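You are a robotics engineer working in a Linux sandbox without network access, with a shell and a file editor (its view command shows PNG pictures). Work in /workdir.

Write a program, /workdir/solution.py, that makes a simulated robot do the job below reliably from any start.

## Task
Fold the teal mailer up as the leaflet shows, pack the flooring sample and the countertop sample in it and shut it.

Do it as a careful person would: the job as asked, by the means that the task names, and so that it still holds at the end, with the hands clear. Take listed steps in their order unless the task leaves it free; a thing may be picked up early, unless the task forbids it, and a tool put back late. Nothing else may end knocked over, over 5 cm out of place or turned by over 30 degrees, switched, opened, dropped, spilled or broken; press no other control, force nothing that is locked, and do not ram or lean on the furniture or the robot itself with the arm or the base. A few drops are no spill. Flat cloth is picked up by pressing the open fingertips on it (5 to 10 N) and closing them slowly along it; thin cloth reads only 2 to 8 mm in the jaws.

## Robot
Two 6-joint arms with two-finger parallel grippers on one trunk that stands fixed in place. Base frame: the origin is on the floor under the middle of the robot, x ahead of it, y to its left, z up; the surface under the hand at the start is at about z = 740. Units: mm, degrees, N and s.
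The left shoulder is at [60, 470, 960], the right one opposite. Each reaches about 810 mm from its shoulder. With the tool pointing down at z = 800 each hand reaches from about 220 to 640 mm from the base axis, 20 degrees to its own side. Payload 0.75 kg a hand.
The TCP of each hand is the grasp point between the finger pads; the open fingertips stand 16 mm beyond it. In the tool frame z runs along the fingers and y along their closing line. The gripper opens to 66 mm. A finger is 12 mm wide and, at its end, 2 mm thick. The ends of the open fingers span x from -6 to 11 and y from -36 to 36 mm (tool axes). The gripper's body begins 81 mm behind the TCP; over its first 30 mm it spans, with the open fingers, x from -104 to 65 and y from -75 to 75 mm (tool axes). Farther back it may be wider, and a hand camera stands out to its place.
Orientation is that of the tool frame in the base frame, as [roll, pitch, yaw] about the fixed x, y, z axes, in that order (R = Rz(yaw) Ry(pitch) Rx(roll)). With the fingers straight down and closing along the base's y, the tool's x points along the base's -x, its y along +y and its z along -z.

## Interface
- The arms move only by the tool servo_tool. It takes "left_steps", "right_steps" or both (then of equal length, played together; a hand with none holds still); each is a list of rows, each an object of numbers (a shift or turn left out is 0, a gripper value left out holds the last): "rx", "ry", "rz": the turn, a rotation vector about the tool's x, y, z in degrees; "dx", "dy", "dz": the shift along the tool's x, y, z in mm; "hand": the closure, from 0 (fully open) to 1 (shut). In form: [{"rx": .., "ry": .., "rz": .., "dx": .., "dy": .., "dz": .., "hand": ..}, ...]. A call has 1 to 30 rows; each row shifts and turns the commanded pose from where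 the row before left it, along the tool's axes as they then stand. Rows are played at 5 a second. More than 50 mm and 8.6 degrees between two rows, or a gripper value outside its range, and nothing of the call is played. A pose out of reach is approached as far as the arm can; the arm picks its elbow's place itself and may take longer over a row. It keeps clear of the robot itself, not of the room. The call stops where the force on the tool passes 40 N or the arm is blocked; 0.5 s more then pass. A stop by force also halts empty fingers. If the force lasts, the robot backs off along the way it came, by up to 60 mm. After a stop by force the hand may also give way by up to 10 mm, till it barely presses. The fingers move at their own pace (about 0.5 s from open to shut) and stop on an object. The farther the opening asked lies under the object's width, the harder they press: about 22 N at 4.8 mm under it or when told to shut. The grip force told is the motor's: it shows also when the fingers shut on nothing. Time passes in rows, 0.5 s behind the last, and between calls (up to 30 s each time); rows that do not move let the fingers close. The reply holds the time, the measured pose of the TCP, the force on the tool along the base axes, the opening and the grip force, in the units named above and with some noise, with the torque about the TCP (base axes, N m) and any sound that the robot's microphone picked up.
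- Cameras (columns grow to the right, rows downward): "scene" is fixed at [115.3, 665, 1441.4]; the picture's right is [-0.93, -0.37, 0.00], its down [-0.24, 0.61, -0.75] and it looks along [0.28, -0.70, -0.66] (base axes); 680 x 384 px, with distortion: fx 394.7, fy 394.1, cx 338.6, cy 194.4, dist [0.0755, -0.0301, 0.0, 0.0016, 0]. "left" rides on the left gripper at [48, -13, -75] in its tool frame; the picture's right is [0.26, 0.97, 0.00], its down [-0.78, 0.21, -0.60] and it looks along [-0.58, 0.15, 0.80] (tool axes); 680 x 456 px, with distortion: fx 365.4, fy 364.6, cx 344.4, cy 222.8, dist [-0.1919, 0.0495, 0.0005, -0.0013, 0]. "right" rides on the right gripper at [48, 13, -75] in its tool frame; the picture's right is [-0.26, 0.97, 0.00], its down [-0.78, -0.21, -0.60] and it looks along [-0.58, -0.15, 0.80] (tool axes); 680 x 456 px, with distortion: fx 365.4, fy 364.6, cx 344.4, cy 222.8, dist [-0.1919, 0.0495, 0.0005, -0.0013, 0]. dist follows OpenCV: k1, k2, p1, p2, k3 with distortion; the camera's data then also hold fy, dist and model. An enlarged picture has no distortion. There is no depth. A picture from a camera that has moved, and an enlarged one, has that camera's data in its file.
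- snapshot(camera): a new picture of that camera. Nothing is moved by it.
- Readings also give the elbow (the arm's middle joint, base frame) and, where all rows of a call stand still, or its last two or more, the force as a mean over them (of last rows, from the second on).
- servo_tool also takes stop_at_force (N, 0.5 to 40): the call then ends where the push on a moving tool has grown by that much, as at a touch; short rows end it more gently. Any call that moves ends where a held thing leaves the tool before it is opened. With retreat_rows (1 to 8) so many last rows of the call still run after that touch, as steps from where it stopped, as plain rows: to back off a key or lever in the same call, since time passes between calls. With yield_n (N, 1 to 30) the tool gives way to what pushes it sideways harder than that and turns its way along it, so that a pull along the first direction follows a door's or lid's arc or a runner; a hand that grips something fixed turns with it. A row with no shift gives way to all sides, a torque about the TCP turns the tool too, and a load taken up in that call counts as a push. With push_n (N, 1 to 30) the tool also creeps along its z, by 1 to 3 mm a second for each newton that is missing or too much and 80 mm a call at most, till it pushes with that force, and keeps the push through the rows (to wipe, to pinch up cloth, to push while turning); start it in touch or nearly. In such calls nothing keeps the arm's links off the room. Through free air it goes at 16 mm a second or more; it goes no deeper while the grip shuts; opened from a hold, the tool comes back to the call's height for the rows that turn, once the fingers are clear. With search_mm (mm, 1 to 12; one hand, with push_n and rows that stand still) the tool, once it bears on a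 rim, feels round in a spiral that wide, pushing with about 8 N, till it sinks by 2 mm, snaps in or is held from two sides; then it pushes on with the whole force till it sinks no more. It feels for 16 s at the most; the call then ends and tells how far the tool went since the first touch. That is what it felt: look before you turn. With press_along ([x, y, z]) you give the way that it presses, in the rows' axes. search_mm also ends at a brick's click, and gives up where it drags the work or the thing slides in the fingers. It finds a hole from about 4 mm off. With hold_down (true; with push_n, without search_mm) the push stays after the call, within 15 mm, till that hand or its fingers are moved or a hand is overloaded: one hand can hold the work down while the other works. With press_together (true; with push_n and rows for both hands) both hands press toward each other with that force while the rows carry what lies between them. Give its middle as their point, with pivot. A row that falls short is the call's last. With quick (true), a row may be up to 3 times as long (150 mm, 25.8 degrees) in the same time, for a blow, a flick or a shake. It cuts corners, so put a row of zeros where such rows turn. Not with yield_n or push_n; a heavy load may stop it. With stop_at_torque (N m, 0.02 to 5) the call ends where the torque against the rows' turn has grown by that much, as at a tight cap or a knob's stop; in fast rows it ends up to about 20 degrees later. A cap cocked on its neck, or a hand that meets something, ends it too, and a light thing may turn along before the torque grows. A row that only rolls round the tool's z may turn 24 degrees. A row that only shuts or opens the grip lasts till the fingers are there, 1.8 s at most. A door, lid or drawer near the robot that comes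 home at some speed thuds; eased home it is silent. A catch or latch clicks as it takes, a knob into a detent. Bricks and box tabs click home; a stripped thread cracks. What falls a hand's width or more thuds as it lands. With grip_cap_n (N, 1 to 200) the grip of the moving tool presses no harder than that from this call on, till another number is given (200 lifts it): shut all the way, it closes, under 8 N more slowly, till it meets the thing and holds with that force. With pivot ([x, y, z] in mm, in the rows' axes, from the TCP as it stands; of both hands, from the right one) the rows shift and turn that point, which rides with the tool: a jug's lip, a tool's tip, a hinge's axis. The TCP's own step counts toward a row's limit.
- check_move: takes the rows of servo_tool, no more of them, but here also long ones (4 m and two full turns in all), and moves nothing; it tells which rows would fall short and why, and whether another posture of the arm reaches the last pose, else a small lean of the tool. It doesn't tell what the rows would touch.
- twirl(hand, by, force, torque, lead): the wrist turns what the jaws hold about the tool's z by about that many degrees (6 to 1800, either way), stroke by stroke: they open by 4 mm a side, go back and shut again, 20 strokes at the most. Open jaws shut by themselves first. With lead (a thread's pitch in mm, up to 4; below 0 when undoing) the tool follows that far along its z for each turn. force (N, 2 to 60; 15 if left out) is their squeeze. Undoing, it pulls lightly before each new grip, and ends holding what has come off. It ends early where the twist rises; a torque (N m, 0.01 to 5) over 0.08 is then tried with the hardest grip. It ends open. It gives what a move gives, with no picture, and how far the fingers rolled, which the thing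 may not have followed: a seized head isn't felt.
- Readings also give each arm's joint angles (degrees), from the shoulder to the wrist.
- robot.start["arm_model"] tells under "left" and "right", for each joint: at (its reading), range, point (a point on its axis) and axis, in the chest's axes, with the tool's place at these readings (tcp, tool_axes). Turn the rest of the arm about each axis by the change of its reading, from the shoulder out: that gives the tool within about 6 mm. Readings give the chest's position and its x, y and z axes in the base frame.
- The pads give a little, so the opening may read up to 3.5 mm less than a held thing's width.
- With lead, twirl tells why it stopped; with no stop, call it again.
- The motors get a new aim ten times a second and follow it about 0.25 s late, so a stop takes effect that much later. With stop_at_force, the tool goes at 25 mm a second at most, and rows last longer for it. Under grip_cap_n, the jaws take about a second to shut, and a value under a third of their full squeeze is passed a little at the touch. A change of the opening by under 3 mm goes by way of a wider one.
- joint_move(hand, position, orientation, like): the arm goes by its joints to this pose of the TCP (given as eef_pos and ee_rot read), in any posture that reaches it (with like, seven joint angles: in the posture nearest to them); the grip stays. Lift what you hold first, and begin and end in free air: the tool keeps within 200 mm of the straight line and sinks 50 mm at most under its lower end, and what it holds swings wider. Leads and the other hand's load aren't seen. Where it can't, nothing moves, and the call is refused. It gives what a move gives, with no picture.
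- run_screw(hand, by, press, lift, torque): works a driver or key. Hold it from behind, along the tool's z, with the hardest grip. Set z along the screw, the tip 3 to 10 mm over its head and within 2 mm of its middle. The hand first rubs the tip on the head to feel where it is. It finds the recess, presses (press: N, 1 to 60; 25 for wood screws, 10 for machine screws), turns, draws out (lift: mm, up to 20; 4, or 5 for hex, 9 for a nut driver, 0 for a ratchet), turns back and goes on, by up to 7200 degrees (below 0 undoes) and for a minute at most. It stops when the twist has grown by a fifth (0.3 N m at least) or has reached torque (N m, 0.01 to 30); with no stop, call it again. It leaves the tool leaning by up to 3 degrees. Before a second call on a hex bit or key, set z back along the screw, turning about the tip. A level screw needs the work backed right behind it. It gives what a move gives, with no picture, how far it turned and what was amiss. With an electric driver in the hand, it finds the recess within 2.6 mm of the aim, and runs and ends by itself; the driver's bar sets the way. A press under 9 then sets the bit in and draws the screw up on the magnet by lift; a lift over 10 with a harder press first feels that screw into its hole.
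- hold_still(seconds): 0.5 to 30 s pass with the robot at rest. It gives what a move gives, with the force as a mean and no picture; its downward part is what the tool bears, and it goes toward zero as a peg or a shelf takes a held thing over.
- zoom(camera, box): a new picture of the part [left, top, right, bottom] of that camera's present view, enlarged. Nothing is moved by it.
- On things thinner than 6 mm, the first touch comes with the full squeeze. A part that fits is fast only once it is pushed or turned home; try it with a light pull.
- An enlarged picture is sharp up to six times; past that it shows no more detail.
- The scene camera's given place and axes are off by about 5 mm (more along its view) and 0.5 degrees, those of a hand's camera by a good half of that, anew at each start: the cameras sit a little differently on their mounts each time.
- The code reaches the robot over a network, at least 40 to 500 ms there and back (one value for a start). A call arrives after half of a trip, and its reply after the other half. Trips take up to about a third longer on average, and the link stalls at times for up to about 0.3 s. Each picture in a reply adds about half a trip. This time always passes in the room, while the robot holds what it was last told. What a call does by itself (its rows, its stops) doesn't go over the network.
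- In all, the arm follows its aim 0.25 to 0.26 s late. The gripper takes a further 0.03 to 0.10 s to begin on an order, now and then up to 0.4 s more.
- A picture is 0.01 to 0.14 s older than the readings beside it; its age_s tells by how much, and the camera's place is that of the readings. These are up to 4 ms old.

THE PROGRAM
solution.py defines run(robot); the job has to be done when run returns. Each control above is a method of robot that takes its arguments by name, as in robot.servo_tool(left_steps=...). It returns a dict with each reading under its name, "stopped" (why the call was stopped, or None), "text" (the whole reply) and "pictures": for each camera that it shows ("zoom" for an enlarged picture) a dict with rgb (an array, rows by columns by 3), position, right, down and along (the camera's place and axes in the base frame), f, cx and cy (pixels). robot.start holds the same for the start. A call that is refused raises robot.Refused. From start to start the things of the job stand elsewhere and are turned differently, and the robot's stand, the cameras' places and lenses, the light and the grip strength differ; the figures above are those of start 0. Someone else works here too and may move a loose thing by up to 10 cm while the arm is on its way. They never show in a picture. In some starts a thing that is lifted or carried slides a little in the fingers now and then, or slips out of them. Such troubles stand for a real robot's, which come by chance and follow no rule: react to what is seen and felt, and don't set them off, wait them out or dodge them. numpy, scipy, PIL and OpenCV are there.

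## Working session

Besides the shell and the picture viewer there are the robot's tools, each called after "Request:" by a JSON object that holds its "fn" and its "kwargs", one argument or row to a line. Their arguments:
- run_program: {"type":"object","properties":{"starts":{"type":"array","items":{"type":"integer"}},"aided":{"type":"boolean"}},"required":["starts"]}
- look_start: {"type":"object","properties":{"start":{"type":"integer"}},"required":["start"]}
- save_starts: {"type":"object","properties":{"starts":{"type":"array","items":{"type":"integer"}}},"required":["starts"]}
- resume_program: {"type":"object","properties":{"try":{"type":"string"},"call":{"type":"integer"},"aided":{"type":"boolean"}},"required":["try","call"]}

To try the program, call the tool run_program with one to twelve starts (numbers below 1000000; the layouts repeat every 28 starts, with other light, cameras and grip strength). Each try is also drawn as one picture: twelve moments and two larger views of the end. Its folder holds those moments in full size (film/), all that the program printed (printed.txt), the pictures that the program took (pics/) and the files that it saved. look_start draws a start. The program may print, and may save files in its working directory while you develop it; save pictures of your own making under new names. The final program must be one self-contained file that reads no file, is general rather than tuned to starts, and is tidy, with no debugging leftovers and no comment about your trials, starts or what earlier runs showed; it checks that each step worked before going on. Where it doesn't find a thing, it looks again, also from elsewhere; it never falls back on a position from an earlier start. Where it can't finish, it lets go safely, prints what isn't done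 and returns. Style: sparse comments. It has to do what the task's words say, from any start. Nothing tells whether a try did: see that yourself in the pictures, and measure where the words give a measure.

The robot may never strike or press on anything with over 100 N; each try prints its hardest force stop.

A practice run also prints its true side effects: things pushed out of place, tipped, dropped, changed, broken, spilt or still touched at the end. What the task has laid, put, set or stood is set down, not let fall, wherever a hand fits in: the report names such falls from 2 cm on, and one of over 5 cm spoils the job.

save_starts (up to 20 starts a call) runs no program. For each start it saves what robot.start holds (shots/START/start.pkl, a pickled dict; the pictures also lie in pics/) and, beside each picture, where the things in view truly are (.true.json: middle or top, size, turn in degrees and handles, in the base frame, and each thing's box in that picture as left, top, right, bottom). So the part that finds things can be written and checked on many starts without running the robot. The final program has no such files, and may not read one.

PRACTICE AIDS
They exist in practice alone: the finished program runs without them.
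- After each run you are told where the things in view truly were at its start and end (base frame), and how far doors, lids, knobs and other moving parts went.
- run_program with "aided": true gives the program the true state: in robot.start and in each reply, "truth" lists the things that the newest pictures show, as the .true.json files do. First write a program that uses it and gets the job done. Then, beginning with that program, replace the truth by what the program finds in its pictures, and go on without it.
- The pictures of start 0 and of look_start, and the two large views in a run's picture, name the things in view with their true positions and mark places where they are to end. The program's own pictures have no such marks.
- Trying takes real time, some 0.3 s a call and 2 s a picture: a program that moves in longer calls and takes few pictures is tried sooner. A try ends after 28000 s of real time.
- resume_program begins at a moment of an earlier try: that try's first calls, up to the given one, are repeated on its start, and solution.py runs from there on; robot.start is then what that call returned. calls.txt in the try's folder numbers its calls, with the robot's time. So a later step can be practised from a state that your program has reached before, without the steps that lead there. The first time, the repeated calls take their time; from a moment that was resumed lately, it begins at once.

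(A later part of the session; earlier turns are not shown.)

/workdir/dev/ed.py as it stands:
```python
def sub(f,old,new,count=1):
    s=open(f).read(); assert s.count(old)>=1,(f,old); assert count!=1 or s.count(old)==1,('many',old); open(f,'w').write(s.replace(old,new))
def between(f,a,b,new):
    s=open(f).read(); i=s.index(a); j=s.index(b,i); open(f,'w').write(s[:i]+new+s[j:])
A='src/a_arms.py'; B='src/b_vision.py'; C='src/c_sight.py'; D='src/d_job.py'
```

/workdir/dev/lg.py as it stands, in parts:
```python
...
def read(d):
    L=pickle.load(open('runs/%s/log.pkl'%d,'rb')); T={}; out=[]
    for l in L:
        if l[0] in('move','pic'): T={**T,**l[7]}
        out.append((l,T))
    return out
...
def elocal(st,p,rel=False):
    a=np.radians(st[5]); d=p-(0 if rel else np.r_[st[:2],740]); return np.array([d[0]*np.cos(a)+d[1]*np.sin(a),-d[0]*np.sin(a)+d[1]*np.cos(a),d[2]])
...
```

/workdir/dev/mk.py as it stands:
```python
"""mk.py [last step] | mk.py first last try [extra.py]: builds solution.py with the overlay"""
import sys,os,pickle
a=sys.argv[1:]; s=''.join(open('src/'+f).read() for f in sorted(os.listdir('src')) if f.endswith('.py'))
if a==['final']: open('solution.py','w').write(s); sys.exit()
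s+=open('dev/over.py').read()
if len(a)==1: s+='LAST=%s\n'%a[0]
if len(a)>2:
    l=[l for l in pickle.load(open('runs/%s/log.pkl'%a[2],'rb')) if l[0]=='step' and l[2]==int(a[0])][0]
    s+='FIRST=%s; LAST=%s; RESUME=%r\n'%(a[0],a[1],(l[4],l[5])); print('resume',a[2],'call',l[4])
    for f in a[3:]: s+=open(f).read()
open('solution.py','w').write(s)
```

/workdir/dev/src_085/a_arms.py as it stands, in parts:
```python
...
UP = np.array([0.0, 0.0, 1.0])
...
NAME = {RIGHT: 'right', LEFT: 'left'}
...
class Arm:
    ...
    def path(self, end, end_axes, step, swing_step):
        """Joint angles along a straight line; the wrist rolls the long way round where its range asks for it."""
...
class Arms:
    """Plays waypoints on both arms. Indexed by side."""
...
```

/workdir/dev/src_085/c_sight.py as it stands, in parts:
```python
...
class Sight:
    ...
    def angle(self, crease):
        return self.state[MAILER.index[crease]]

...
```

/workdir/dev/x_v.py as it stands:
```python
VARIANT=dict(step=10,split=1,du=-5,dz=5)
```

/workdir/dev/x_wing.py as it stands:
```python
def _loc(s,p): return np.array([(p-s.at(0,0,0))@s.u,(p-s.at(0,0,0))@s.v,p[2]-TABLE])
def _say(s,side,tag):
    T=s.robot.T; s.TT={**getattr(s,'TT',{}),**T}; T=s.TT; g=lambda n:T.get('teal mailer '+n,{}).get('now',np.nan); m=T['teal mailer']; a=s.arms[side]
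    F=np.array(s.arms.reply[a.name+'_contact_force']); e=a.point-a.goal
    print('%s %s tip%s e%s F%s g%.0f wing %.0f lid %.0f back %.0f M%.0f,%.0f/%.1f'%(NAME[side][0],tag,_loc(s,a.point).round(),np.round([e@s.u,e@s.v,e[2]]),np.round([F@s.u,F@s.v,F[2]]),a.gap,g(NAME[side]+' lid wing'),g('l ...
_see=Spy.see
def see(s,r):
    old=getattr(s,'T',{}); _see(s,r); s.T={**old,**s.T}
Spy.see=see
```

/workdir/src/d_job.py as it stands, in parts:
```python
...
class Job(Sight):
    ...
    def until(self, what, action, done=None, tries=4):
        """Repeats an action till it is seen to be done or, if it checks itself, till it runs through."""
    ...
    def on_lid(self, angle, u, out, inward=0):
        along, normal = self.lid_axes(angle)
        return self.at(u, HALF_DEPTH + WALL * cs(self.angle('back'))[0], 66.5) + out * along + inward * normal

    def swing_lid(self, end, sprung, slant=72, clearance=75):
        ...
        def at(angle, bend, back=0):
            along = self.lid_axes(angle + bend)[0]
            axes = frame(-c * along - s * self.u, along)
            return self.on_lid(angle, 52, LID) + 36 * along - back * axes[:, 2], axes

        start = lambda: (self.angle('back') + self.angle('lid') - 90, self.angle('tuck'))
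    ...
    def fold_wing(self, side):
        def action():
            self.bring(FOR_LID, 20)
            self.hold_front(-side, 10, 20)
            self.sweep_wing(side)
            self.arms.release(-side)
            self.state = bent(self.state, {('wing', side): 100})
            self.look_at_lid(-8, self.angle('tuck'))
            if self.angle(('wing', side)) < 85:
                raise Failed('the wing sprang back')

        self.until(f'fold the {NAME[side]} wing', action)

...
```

```bash
cd /workdir && python3 - <<'EOF'
import sys; sys.path.insert(0,'dev')
from ed import *
sub(D,"""self.u, along)

        lid = self.angle('back')""","""self.u, along)
        lid = self.angle('back')""")
sub(D,"self.until(f'fold the {NAME[side]} wing', action)","self.until(f'fold the {NAME[side]} wing', action, tries=6)")
EOF
cat > dev/x_w4.py <<'EOF'
_go=Arms.go
def go(s,side,*w,**k):
    _go(s,side,*w,**k)
    if sys._getframe(1).f_code.co_name=='sweep_wing' and k.get('step') in (6,4): _say(SPY[0].job,side,'')
Arms.go=go
_sweep=Job.sweep_wing; DONE=set()
def sweep(s,side):
    print('est back %.0f lid %.0f'%(s.angle('back'),s.angle('lid')))
    if side not in DONE:
        DONE.add(side); e=ERR[0]*side*s.u+ERR[1]*s.v+ERR[2]*UP; s.on_lid=lambda *a:Job.on_lid(s,*a)+e
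        try: _sweep(s,side)
        finally: del s.on_lid
    else: _sweep(s,side)
Job.sweep_wing=sweep
EOF
echo "ERR=(-10,6,10)" > dev/x_v.py; python3 dev/mk.py 15 16 085_start92 dev/x_wing.py dev/x_w4.py dev/x_v.py
```

```text
resume 085_start92 call 686
```

Request:
{"fn": "resume_program", "kwargs": {
  "try": "085_start92",
  "call": 686,
  "aided": true
}}

```text
start 92: the program ran to its end; ended at 1287 s after 62 calls; force stops 0; side effects: none; picture: runs/092_start92/film.png
truly, at the start (base frame, mm): teal mailer middle [297.0, -21.0, 741.0], turned -98.0 degrees; flooring sample middle [379.0, -299.0, 748.0], turned -175.0 degrees; teal mailer inside top [301.0, -21.0, 743.0], turned -98.0 degrees; countertop sample middle [347.0, 301.0, 748.0], turned 83.0 degrees; teal mailer right back ear middle [367.0, -147.0, 741.0], turned to 0.0 degrees (shut 90.0, open 0.0); teal mailer right lid wing middle [456.0, -152.0, 741.0], turned to 0.0 degrees (shut 90.0, open 0.0); teal mailer right wall top middle [273.0, -181.0, 741.0], turned to 0.0 degrees (shut 90.0, open 0.0); teal mailer right outer wall middle [278.0, -145.0, 741.0], turned to -0.0 degrees (shut 90.0, open 0.0); teal mailer right inner wall middle [268.0, -216.0, 741.0], turned to 0.0 degrees (shut 90.0, open 0.0); teal mailer back wall middle [385.0, -34.0, 741.0], turned to -0.0 degrees (shut 90.0, open 0.0); teal mailer lid middle [472.0, -47.0, 741.0], turned to -0.0 degrees (shut 90.0, open 0.0); teal mailer right front ear middle [193.0, -122.0, 741.0], turned to -0.0 degrees (shut 90.0, open 0.0); teal mailer left front ear middle [227.0, 106.0, 741.0], turned to -0.0 degrees (shut 90.0, open 0.0); teal mailer left outer wall middle [316.0, 104.0, 741.0],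 turned to -0.0 degrees (shut 90.0, open 0.0); teal mailer left wall top middle [321.0, 139.0, 741.0], turned to 0.0 degrees (shut 90.0, open 0.0); teal mailer tuck flap middle [554.0, -59.0, 741.0], turned to -0.0 degrees (shut 90.0, open 0.0)
truly, at the end (base frame, mm): teal mailer middle [340.0, 5.0, 741.0], turned -91.0 degrees; flooring sample middle [339.0, -2.0, 751.0], turned 91.0 degrees; teal mailer inside top [344.0, 5.0, 743.0], turned -91.0 degrees; countertop sample middle [342.0, 10.0, 767.0], turned 90.0 degrees; teal mailer left lid wing middle [389.0, 82.0, 864.0], turned to 100.6 degrees (shut 90.0, open 0.0); teal mailer right lid wing middle [387.0, -75.0, 865.0], turned to 94.9 degrees (shut 90.0, open 0.0); teal mailer left wall top middle [340.0, 96.0, 806.0], turned to 91.3 degrees (shut 90.0, open 0.0); model steps middle [295.0, 535.0, 748.0], turned -90.0 degrees; teal mailer right wall top middle [339.0, -85.0, 806.0], turned to 90.9 degrees (shut 90.0, open 0.0); model bed middle [210.0, 515.0, 753.0], turned -90.0 degrees; teal mailer left outer wall middle [340.0, 99.0, 774.0], turned to 89.6 degrees (shut 90.0, open 0.0); teal mailer left back ear middle [375.0, 95.0, 775.0], turned to 89.5 degrees (shut 90.0, open 0.0); teal mailer left inner wall middle [340.0, 92.0, 774.0], turned to 88.1 degrees (shut 90.0, open 0.0); teal mailer left front ear middle [308.0, 96.0, 773.0], turned to 89.5 degrees (shut 90.0, open 0.0); teal mailer right outer wall middle [339.0, -88.0, 774.0], turned to 89.6 degrees (shut 90.0, open 0.0); teal mailer right back ear middle [373.0, -85.0, 775.0], turned to 89.5 degrees (shut 90.0, open 0.0)
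truly, parts that move: teal mailer right back ear turns from 90 (shut) to 0 (open) degrees: 0 at the start, 0 to 89.5 on the way, 89.5 at the end; teal mailer right lid wing turns from 90 (shut) to 0 (open) degrees: 0 at the start, 0 to 166.1 on the way, 94.9 at the end; teal mailer right wall top turns from 90 (shut) to 0 (open) degrees: 0 at the start, 0 to 91.1 on the way, 90.9 at the end; teal mailer right outer wall turns from 90 (shut) to 0 (open) degrees: -0 at the start, -0 to 89.6 on the way, 89.6 at the end; teal mailer right inner wall turns from 90 (shut) to 0 (open) degrees: 0 at the start, 0 to 88.5 on the way, 88.5 at the end; teal mailer back wall turns from 90 (shut) to 0 (open) degrees: -0 at the start, -0 to 90.8 on the way, 84.3 at the end; teal mailer lid turns from 90 (shut) to 0 (open) degrees: -0 at the start, -7.5 to 26.9 on the way, -3.9 at the end; teal mailer right front ear turns from 90 (shut) to 0 (open) degrees: -0 at the start, -0 to 89.5 on the way, 89.5 at the end
est back 84 lid -6
r  tip[ 62.  79. 124.] e[ 8.  6. -4.] F[11. -4.  4.] g65 wing 18 lid 21 back 84 M344,8/-89.0
r  tip[ 42.  72. 124.] e[ 3. -0. -4.] F[ 3. -4.  3.] g10 wing 17 lid 13 back 88 M344,7/-89.0
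est back 88 lid 1
r  tip[ 67.  54. 112.] e[ 3. -5. -6.] F[ 6. -8.  4.] g66 wing 113 lid 1 back 91 M342,6/-91.0
r  tip[ 54.  62. 112.] e[ 5.  1. -7.] F[ 6. -3.  3.] g10 wing 166 lid -0 back 86 M342,7/-91.0
est back 85 lid 2
l  tip[-56.  67. 122.] e[-2. -2. -6.] F[-5. -7.  3.] g66 wing 128 lid -9 back 84 M340,6/-90.0
l  tip[-43.  69. 122.] e[-3. -1. -7.] F[-3. -6.  2.] g10 wing 171 lid -12 back 84 M340,5/-91.0
real 209 t 1286
```

```bash
cd /workdir; echo "ERR=(4,-3,-3)" > dev/x_v.py; python3 dev/mk.py 15 16 085_start92 dev/x_wing.py dev/x_w4.py dev/x_v.py
```

```text
resume 085_start92 call 686
```

Request:
{"fn": "resume_program", "kwargs": {
  "try": "085_start92",
  "call": 686,
  "aided": true
}}

```text
start 92: the program ran to its end; ended at 1288 s after 62 calls; force stops 0; side effects: none; picture: runs/093_start92/film.png
truly, at the start (base frame, mm): teal mailer middle [297.0, -21.0, 741.0], turned -98.0 degrees; flooring sample middle [379.0, -299.0, 748.0], turned -175.0 degrees; teal mailer inside top [301.0, -21.0, 743.0], turned -98.0 degrees; countertop sample middle [347.0, 301.0, 748.0], turned 83.0 degrees; teal mailer right back ear middle [367.0, -147.0, 741.0], turned to 0.0 degrees (shut 90.0, open 0.0); teal mailer right lid wing middle [456.0, -152.0, 741.0], turned to 0.0 degrees (shut 90.0, open 0.0); teal mailer right wall top middle [273.0, -181.0, 741.0], turned to 0.0 degrees (shut 90.0, open 0.0); teal mailer right outer wall middle [278.0, -145.0, 741.0], turned to -0.0 degrees (shut 90.0, open 0.0); teal mailer right inner wall middle [268.0, -216.0, 741.0], turned to 0.0 degrees (shut 90.0, open 0.0); teal mailer back wall middle [385.0, -34.0, 741.0], turned to -0.0 degrees (shut 90.0, open 0.0); teal mailer lid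 middle [472.0, -47.0, 741.0], turned to -0.0 degrees (shut 90.0, open 0.0); teal mailer right front ear middle [193.0, -122.0, 741.0], turned to -0.0 degrees (shut 90.0, open 0.0); teal mailer left front ear middle [227.0, 106.0, 741.0], turned to -0.0 degrees (shut 90.0, open 0.0); teal mailer left outer wall middle [316.0, 104.0, 741.0], turned to -0.0 degrees (shut 90.0, open 0.0); teal mailer left wall top middle [321.0, 139.0, 741.0], turned to 0.0 degrees (shut 90.0, open 0.0); teal mailer tuck flap middle [554.0, -59.0, 741.0], turned to -0.0 degrees (shut 90.0, open 0.0)
truly, at the end (base frame, mm): teal mailer middle [347.0, 4.0, 741.0], turned -90.0 degrees; flooring sample middle [344.0, -4.0, 751.0], turned 91.0 degrees; teal mailer inside top [351.0, 4.0, 743.0], turned -90.0 degrees; countertop sample middle [348.0, 9.0, 767.0], turned 90.0 degrees; teal mailer right lid wing middle [397.0, -77.0, 865.0], turned to 91.2 degrees (shut 90.0, open 0.0); teal mailer left lid wing middle [397.0, 85.0, 865.0], turned to 92.8 degrees (shut 90.0, open 0.0); teal mailer left wall top middle [347.0, 95.0, 806.0], turned to 91.4 degrees (shut 90.0, open 0.0); model steps middle [295.0, 535.0, 748.0], turned -90.0 degrees; teal mailer right wall top middle [346.0, -86.0, 806.0], turned to 91.0 degrees (shut 90.0, open 0.0); model bed middle [210.0, 515.0, 753.0], turned -90.0 degrees; teal mailer left outer wall middle [347.0, 98.0, 774.0], turned to 89.6 degrees (shut 90.0, open 0.0); teal mailer right outer wall middle [346.0, -89.0, 774.0], turned to 89.5 degrees (shut 90.0, open 0.0); teal mailer left back ear middle [381.0, 94.0, 774.0], turned to 89.5 degrees (shut 90.0, open 0.0); teal mailer left front ear middle [315.0, 95.0, 773.0], turned to 89.5 degrees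 (shut 90.0, open 0.0); teal mailer left inner wall middle [347.0, 91.0, 774.0], turned to 87.9 degrees (shut 90.0, open 0.0); teal mailer right inner wall middle [346.0, -82.0, 774.0], turned to 88.4 degrees (shut 90.0, open 0.0)
truly, parts that move: teal mailer right back ear turns from 90 (shut) to 0 (open) degrees: 0 at the start, 0 to 89.5 on the way, 89.5 at the end; teal mailer right lid wing turns from 90 (shut) to 0 (open) degrees: 0 at the start, -1.2 to 163.7 on the way, 91.2 at the end; teal mailer right wall top turns from 90 (shut) to 0 (open) degrees: 0 at the start, 0 to 91.1 on the way, 91 at the end; teal mailer right outer wall turns from 90 (shut) to 0 (open) degrees: -0 at the start, -0 to 89.6 on the way, 89.5 at the end; teal mailer right inner wall turns from 90 (shut) to 0 (open) degrees: 0 at the start, 0 to 88.4 on the way, 88.4 at the end; teal mailer back wall turns from 90 (shut) to 0 (open) degrees: -0 at the start, -0 to 86.7 on the way, 85.6 at the end; teal mailer lid turns from 90 (shut) to 0 (open) degrees: -0 at the start, -9.3 to 0.1 on the way, -8.4 at the end; teal mailer right front ear turns from 90 (shut) to 0 (open) degrees: -0 at the start, -0 to 89.5 on the way, 89.5 at the end
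est back 84 lid -6
r  tip[ 70.  61. 108.] e[ 3. -4. -7.] F[ 5. -7.  3.] g66 wing -1 lid -13 back 84 M345,6/-90.0
r  tip[ 57.  63. 110.] e[ 3.  0. -6.] F[ 2. -4.  2.] g9 wing -1 lid -3 back 87 M345,6/-90.0
est back 86 lid -7
r  tip[ 68.  62. 112.] e[ 4. -3. -6.] F[ 6. -7.  4.] g66 wing 109 lid -8 back 87 M345,6/-90.0
r  tip[ 55.  65. 112.] e[ 6.  1. -6.] F[ 6. -3.  3.] g10 wing 164 lid -6 back 86 M345,6/-90.0
est back 86 lid -9
l  tip[-71.  61. 110.] e[-3. -2. -5.] F[-6. -7.  4.] g66 wing 108 lid -10 back 86 M346,6/-89.0
l  tip[-59.  64. 109.] e[-6.  3. -6.] F[-5. -4.  2.] g10 wing 162 lid -6 back 86 M347,4/-90.0
real 279 t 1287
```

```bash
cd /workdir && cat > dev/g12.py <<'EOF'
import sys,glob; sys.path.insert(0,'dev')
from lg import *
E=[]
for pat in sys.argv[1:]:
  for d in sorted(glob.glob('runs/'+pat)):
    d=d[5:]; mv=[(l,T) for l,T in read(d) if l[0]=='move']; seen=set()
    for i,(l,T) in enumerate(mv):
        w=[(n,k) for n,k in l[8] if n=='sweep_wing']
        if w and abs(l[5][l[4][0]][3]-38)<3 and abs(elocal(l[6],l[5][l[4][0]][0])[0])<90:
            h=l[4][0]
            if h in seen: continue
            seen.add(h); p=mv[i-1][0]; e=lambda l:elocal(l[6],l[5][h][0]-l[5][h][1],1)*(h,1,1)
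            E.append(np.r_[h,e(p),e(l),e(mv[i+1][0])])
E=np.array(E); np.set_printoptions(precision=1,suppress=True,linewidth=200)
for h in (1,-1): x=E[E[:,0]==h,1:]; print(h,len(x),'\n mean',x.mean(0),'\n sd  ',x.std(0),'\n min ',x.min(0),'\n max ',x.max(0))
EOF
python3 dev/g12.py '083_*' '085_*' '082_*'
```

```text
1 12 
 mean [ 0.6 -0.4 -4.   2.1  1.7 -4.5  2.4  3.6 -4.7] 
 sd   [1.4 1.6 2.  2.8 1.6 1.9 3.2 1.6 2.2] 
 min  [-0.9 -4.  -7.2 -0.4  0.1 -7.5 -0.9  0.8 -8.2] 
 max  [ 3.4  1.8 -0.2 10.2  6.2 -0.4 11.6  7.1 -1. ]
-1 13 
 mean [ 1.5  0.4 -3.7  2.7  1.5 -3.8  3.   3.4 -3.8] 
 sd   [1.7 1.5 1.9 4.3 3.7 1.7 3.1 2.9 1.5] 
 min  [-2.  -1.5 -7.2 -7.1 -5.7 -7.5 -1.8  0.8 -5.7] 
 max  [ 4.4  3.3  0.1 11.4 10.2 -0.9 12.  12.6 -1.2]
```

```bash
cd /workdir; ls; ls dev | head -100; wc -l src/*.py; cat dev/mk.py
```

```text
dev
pics
runs
shots
solution.py
src
start0
CAL.pkl
D4.pkl
D77.pkl
SV.pkl
a1.py
a2.py
a3.py
a4.py
a5.py
a6.py
a7.py
a8.py
a9.py
b1.py
b2.py
b3.py
base.py
blank.png
c1.py
c2.py
c3.py
c4.py
c5.py
dry.py
dry2.py
dry3.py
e1.py
e10.py
e11.py
e12.py
e13.py
e2.py
e3.py
e4.py
e5.py
e5b.py
e6.py
e7.py
e8.py
e9.py
ed.py
g1.py
g10.py
g11.py
g12.py
g2.py
g3.py
g4.py
g5.py
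g6.pkl
g6.py
g7.py
g8.py
g9.py
geo.py
h1.py
h2.py
k1.py
k2.py
k3.py
k4.py
lg.py
lib0.py
lib1.py
lib2.py
lp.py
mk.py
mont.py
ov.py
ov0.png
ov1.png
over.py
p1.py
pv.py
q.py
s1.py
s2.py
s3.py
s4.py
s5.py
s6.py
s9.py
sol_081.py
src_081
src_082
src_083
src_084
src_085
t.png
t1.png
t1.py
v1.py
v10.py
v11.py
v2.py
v3.py
v4.py
v5.py
v6.py
v7.py
  366 src/a_arms.py
  279 src/b_vision.py
  202 src/c_sight.py
  893 src/d_job.py
 1740 total
"""mk.py [last step] | mk.py first last try [extra.py]: builds solution.py with the overlay"""
import sys,os,pickle
a=sys.argv[1:]; s=''.join(open('src/'+f).read() for f in sorted(os.listdir('src')) if f.endswith('.py'))
if a==['final']: open('solution.py','w').write(s); sys.exit()
s+=open('dev/over.py').read()
if len(a)==1: s+='LAST=%s\n'%a[0]
if len(a)>2:
    l=[l for l in pickle.load(open('runs/%s/log.pkl'%a[2],'rb')) if l[0]=='step' and l[2]==int(a[0])][0]
    s+='FIRST=%s; LAST=%s; RESUME=%r\n'%(a[0],a[1],(l[4],l[5])); print('resume',a[2],'call',l[4])
    for f in a[3:]: s+=open(f).read()
open('solution.py','w').write(s)
```

```bash
cd /workdir; cp -r src dev/src_093; python3 dev/mk.py final; cat src/a_arms.py
```

```text
"""Folds the teal mailer, packs the two samples in it and shuts it.

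Units are mm, degrees and N. Points on the mailer are (u, v, z) from the middle of its floor:
u to the right, v toward the lid, z up from the table. A side is +1 (right) or -1 (left).
"""
from collections import namedtuple
from contextlib import suppress

import cv2
import numpy as np
from scipy.spatial.transform import Rotation

TABLE = 740.0
PLATE_EDGE, PLATE_TOP = 180.0, 833.0
UP = np.array([0.0, 0.0, 1.0])
FREE = np.zeros(3)
RIGHT, LEFT = 1, -1
NAME = {RIGHT: 'right', LEFT: 'left'}


class Failed(Exception):
    """A step did not work out."""


# ---------------------------------------------------------------- geometry

def unit(v):
    v = np.asarray(v, float)
    return v / np.linalg.norm(v)


def cs(degrees):
    return np.cos(np.radians(degrees)), np.sin(np.radians(degrees))


def turn(vector):
    """The rotation matrix of a rotation vector in degrees."""
    return cv2.Rodrigues(np.radians(np.asarray(vector, float)))[0]


def rot(axis, degrees):
    return turn(unit(axis) * degrees)


def frame(z, x):
    z = unit(z)
    x = unit(x - z * np.dot(x, z))
    return np.c_[x, np.cross(z, x), z]


def wrap(degrees, period=360):
    return (degrees + period / 2) % period - period / 2


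# ---------------------------------------------------------------- arms

UPPER_ARM, FOREARM, HAND_LENGTH = np.array([59.55, 0, 300]), 300.0, 199.8
FLANGE = np.array([[0.0, 0, 1], [0, 1, 0], [-1, 0, 0]])
TIP = np.array([5.5, 0, 16])
OPENING = 66.0
# The joints' give under a load (degrees per N m), their sag and their friction (degrees).
GIVE = np.array([.2, .2, .16, .8, .42, 1])
SAG = np.array([0, .16, .13, 0, 0, 0])
FRICTION = np.array([.2, .42, .2, .22, .3, .25])

# A waypoint of the fingertips; what is left as None stays as it was.
Way = namedtuple('Way', 'point axes gap force', defaults=(None, None, None))
Row = namedtuple('Row', 'point axes gap')


def shoulder(side):
    return np.array([60, -470 * side, 960.0])


def links(side, q):
    """The elbow, the wrist and the tool's axes at joint angles q."""
    axes = turn((0, 0, side * q[0])) @ turn((0, q[1], 0))
    elbow = shoulder(side) + axes @ UPPER_ARM
    axes = axes @ turn((0, q[2] - 90, 0))
    wrist = elbow + axes[:, 0] * FOREARM
    return elbow, wrist, axes @ turn((side * q[3], 0, 0)) @ turn((0, q[4], 0)) @ turn((side * q[5], 0, 0)) @ FLANGE


def forward(side, q):
    _, wrist, axes = links(side, q)
    return wrist + axes[:, 2] * HAND_LENGTH, axes


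def inverse(side, point, axes, near):
    w = point - axes[:, 2] * HAND_LENGTH - shoulder(side)
    upper, crank = np.linalg.norm(UPPER_ARM), np.arctan2(UPPER_ARM[0], UPPER_ARM[2])
    bend = np.arccos(np.clip((w @ w - upper ** 2 - FOREARM ** 2) / (2 * upper * FOREARM), -1, 1))
    lean = np.arctan2(np.hypot(*w[:2]), w[2]) - np.arctan2(FOREARM * np.sin(bend), upper + FOREARM * np.cos(bend))
    waist, q2, q3 = np.degrees([np.arctan2(w[1], w[0]), lean - crank, bend + crank])
    m = (turn((0, 0, waist)) @ turn((0, q2 + q3 - 90, 0))).T @ axes @ FLANGE.T
    q4, q5, q6 = np.degrees([np.arctan2(m[1, 0], -m[2, 0]), np.arccos(np.clip(m[0, 0], -1, 1)),
                             np.arctan2(m[0, 1], m[0, 2])])
    postures = [near + wrap(np.array([side * waist, q2, q3, side * (q4 + flip), sign * q5, side * (q6 + flip)]) - near)
                for sign, flip in ((1, 0), (-1, 180))]
    return min(postures, key=lambda q: np.abs(q - near).sum())


def base_shift(side, offsets, error):
    """How far an arm's base is off, given its joints' offsets and its tool's error over the middle of the table."""
    q = np.array([54, 45, 75, 0, 60, 54.0])
    return error + forward(side, q)[0] - forward(side, q + offsets)[0]


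def gravity(q):
    """The torque of the arm's weight on each joint, in N m."""
    (c2, s2), (c3, s3), (c5, s5) = cs(q[1]), cs(q[1] + q[2] - 90), cs(q[4])
    at_elbow = 1.325 * FOREARM * c3 + 71 * (c3 * c5 - s3 * s5 * cs(q[3])[0])
    return .00981 * np.array([0, 2.18 * (UPPER_ARM[0] * c2 + UPPER_ARM[2] * s2) + at_elbow, at_elbow, 0, 0, 0])


class Arm:
    """One arm: where its fingertips are, and the commands that bring its soft joints to an aim."""

    def __init__(self, side, reply):
        self.side, self.name = side, NAME[side]
        self.tip = TIP
        self.offsets, self.shift = np.zeros(6), np.zeros(3)
        self.read(reply)
        self.opening = min(self.gap, OPENING)
        self.aim = self.q.copy()
        self.slack, self.bias, self.load = np.zeros((3, 6))
        self.command = self.row()

    def read(self, reply):
        axes = Rotation.from_euler('xyz', reply[self.name + '_ee_rot'], degrees=True).as_matrix()
        angles = np.delete(reply[self.name + '_joint angles'], 2)
        self.q = inverse(self.side, np.array(reply[self.name + '_eef_pos']), axes, angles)
        self.gap = reply[self.name + '_finger_gap']

    def pose(self, q):
        point, axes = forward(self.side, q + self.offsets)
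        return point + self.shift + axes @ self.tip, axes

    @property
    def point(self):
        return self.pose(self.q)[0]

    @property
    def goal(self):
        return self.pose(self.aim)[0]

    @property
    def axes(self):
        return self.pose(self.aim)[1]

    def joints(self, point, axes, near):
        return inverse(self.side, point - self.shift - axes @ self.tip, axes, near + self.offsets) - self.offsets

    def stay(self):
        """Takes the place that the fingertips have got to as their aim."""
        self.aim = self.joints(self.point, self.axes, self.aim)
        return self.point

    def row(self):
        weight = gravity(self.aim)
        lead = self.slack * (FRICTION + .1 * np.abs(weight)) - SAG * weight + self.load + self.bias
        return Row(*forward(self.side, self.aim + lead), self.opening)

    def torques(self, q, force):
        point = self.pose(q)[0]
        return np.array([(self.pose(q + .01 * d)[0] - point) @ force for d in np.eye(6)]) / np.radians(10)

    def path(self, end, end_axes, step, swing_step):
        """Joint angles along a straight line; the wrist rolls the long way round where its range asks for it."""
        start, axes = self.pose(self.aim)
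        swing = Rotation.align_vectors(end_axes[:, 2], axes[:, 2])[0].as_rotvec(degrees=True)
        short = Rotation.from_matrix((turn(swing) @ axes).T @ end_axes).as_rotvec(degrees=True)[2]
        paths = []
        for twist in (short, short - 360 * np.sign(short)):
            count = np.ceil(max(1, np.linalg.norm(end - start) / step, np.linalg.norm([*swing, twist]) / swing_step))
            path = [self.aim]
            for t in np.arange(1, count + 1) / count:
                between = turn(swing * t) @ axes @ turn((0, 0, twist * t))
                path.append(self.joints(start + (end - start) * t, between, path[-1]))
            paths.append(np.array(path[1:]))
            if np.abs(paths[-1]).max() < 174:
                break
        return min(paths, key=lambda path: np.abs(path).max())

    def rows(self, ways, step, swing_step):
        rows = []
        for way in (Way(*w) for w in ways):
            path = self.path(np.asarray(way.point, float), self.axes if way.axes is None else way.axes, step, swing_step)
            gaps = np.linspace(self.opening, self.opening if way.gap is None else way.gap, len(path) + 1)[1:]
            for q, gap in zip(path, gaps):
                load = self.load if way.force is None else GIVE * self.torques(q, way.force)
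                growth = (load - self.load) * ((load - self.load) * load > 0)
                self.slack = np.clip(self.slack + (q - self.aim + growth) / .12, -1, 1)
                self.bias = self.bias * np.exp(-np.abs(q - self.aim).max() / 8)
                self.aim, self.load, self.opening = q, load, gap
                rows.append(self.row())
        return rows

    def spheres(self):
        """Spheres (x, y, z, radius) that cover the arm, to mask it in pictures."""
        elbow, wrist, axes = links(self.side, self.q + self.offsets)
        arm = [(*p, 48) for p in np.r_[np.linspace(shoulder(self.side), elbow, 8), np.linspace(elbow, wrist, 8)]]
        hand = [(0, 0, z, 45) for z in (-170, -130)] + [(-75, 0, -120, 38), (55, 0, -82, 26)]
        hand += [(0, y, -90, 28) for y in range(-60, 61, 30)]
        hand += [(5.5 - .06 * s, k * (self.gap / 2 + 1 + .25 * s), 16 - s, 7 + .3 * s)
                 for s in (0, 5, 11, 18, 26, 36, 48, 62) for k in (1, -1)]
        hand = np.array(hand)
        return np.r_[arm, np.c_[wrist + (hand[:, :3] + UP * HAND_LENGTH) @ axes.T, hand[:, 3]]] + [*self.shift, 0]


class Arms:
    """Plays waypoints on both arms. Indexed by side."""

    def __init__(self, robot):
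        self.robot = robot
        self.reply = robot.start
        self.arm = {side: Arm(side, robot.start) for side in NAME}
        self.heard = ''

    def __getitem__(self, side):
        return self.arm[side]

    def take(self, reply):
        self.reply = reply
        self.heard += reply.get('heard') or ''
        for arm in self.arm.values():
            arm.read(reply)

    def sync(self):
        """Sets both commanded poses anew, as any stop resets them."""
        for _ in range(3):
            stops = []
            for arm in self.arm.values():
                angles = Rotation.from_matrix(arm.command.axes).as_euler('xyz', degrees=True)
                with suppress(self.robot.Refused):
                    self.take(self.robot.joint_move(hand=arm.name, position=arm.command.point.tolist(),
                                                    orientation=angles.tolist(), like=self.reply[arm.name + '_joint angles']))
                    stops.append(self.reply['stopped'])
            if not any(stops):
                break

    def steps(self, side, rows):
        steps, last = [], self[side].command
        for row in rows:
            shift = last.axes.T @ (row.point - last.point)
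            spin = Rotation.from_matrix(last.axes.T @ row.axes).as_rotvec(degrees=True)
            steps.append(dict(zip(('dx', 'dy', 'dz', 'rx', 'ry', 'rz'), map(float, (*shift, *spin))),
                              hand=float(np.clip(1 - row.gap / OPENING, 0, 1))))
            last = row
        return steps

    def within_limits(self, side, rows):
        out = [self[side].command]
        for row in rows:
            last = out[-1]
            spin = Rotation.from_matrix(last.axes.T @ row.axes).as_rotvec(degrees=True)
            count = int(max(np.linalg.norm(row.point - last.point) / 49, np.linalg.norm(spin) / 8.5)) + 1
            out += [Row(last.point + (row.point - last.point) * t, last.axes @ turn(spin * t), row.gap)
                    for t in np.arange(1, count + 1) / count]
        return out[1:]

    def play(self, rows, rest=0, **options):
        rows = {side: self.within_limits(side, r) for side, r in rows.items()}
        count = max(map(len, rows.values())) + rest
        rows = {side: r + r[-1:] * (count - len(r)) for side, r in rows.items()}
        done = 0
        while done < count:
            steps = {NAME[side] + '_steps': self.steps(side, r[done:done + 30]) for side, r in rows.items()}
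            try:
                self.take(self.robot.servo_tool(**steps, **options))
            except self.robot.Refused as refusal:
                self.halt(str(refusal))
            stop = self.reply['stopped']
            if stop and 'held thing' not in stop:
                self.halt(stop)
            done = done + int(stop.split()[3]) if stop else min(done + 30, count)
            for side, r in rows.items():
                self[side].command = r[done - 1]
            if stop:
                self.sync()
            if 'out of reach' in self.reply['text']:
                self.halt('out of reach')

    def halt(self, why):
        for arm in self.arm.values():
            arm.aim, arm.opening = arm.q.copy(), arm.command.gap
            arm.slack, arm.bias, arm.load = np.zeros((3, 6))
            arm.command = arm.row()
        self.sync()
        raise Failed('an arm was stopped: ' + why)

    def together(self, ways, step=30, swing=5.5, rest=0, **options):
        self.play({side: self[side].rows(w, step, swing) for side, w in ways.items()}, rest, **options)

    def go(self, side, *ways, **options):
        self.together({side: ways}, **options)

    def settle(self, side, tries=3, tolerance=.8):
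        """Takes up what the joints' friction has left of the way to the aim."""
        arm = self[side]
        for _ in range(tries):
            if np.linalg.norm(arm.point - arm.goal) <= tolerance:
                break
            error = arm.aim - arm.q
            off = np.abs(error) > .06
            arm.bias = arm.bias + error * off * np.where(arm.slack * np.sign(error) > .6, 1, .5)
            arm.slack = np.where(off, np.sign(error), arm.slack)
            self.play({side: [arm.row()]})

    def calm(self, side):
        """Centres the command in the friction band, so that a resting arm does not creep."""
        self[side].slack = np.zeros(6)
        self.play({side: [self[side].row()]})

    def grip(self, side, gap=0, rest=3):
        self[side].opening = gap
        self.play({side: [self[side].row()]}, rest, grip_cap_n=200)

    def pinch(self, side):
        self.grip(side)
        if self[side].gap < .8:
            raise Failed('the fingers missed the card')

    def press(self, side, force):
        self.go(side, (self[side].stay(), None, None, -force * UP))
        self.calm(side)

    def land(self, sides, force, step=2.5):
        """Lowers the fingertips till they sink no more, and presses them down."""
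        start = {side: self[side].goal for side in sides}
        sinking = list(sides)
        for k in range(1, 14):
            height = {side: self[side].point[2] for side in sinking}
            self.together({side: [(start[side] - UP * k * step,)] for side in sinking})
            sinking = [side for side in sinking if k == 1 or height[side] - self[side].point[2] > .45 * step]
            if not sinking:
                break
        self.together({side: [(self[side].stay(), None, None, -force * UP)] for side in sides})

    def skim(self, side, end, height=1.4):
        """Moves a fingertip along just over the table, where it would stick if it touched."""
        arm, extra = self[side], 0
        spots = list(np.linspace(arm.goal, end, 7))
        for _ in range(20):
            self.go(side, (np.r_[spots[0][:2], TABLE + height + extra], None, None, FREE))
            missing = TABLE + height - arm.point[2]
            extra += .7 * missing
            if extra < -8:
                raise Failed('the finger got on top of the card')
            if abs(missing) < .9:
                spots.pop(0)
            if not spots:
                break

    def release(self, side, gap=30, back=70):
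        """Opens the fingers and draws them back."""
        arm = self[side]
        point = arm.goal
        self.go(side, (point, None, None, FREE), (point, None, gap), (point,), (point,), (point - arm.axes[:, 2] * back,))

    def lift(self, *sides, height=90):
        self.together({side: [(self[side].goal + 3 * UP, None, None, FREE), (np.r_[self[side].goal[:2], TABLE + height],)]
                       for side in sides})

    def wait(self, seconds):
        self.take(self.robot.hold_still(seconds=seconds))
```

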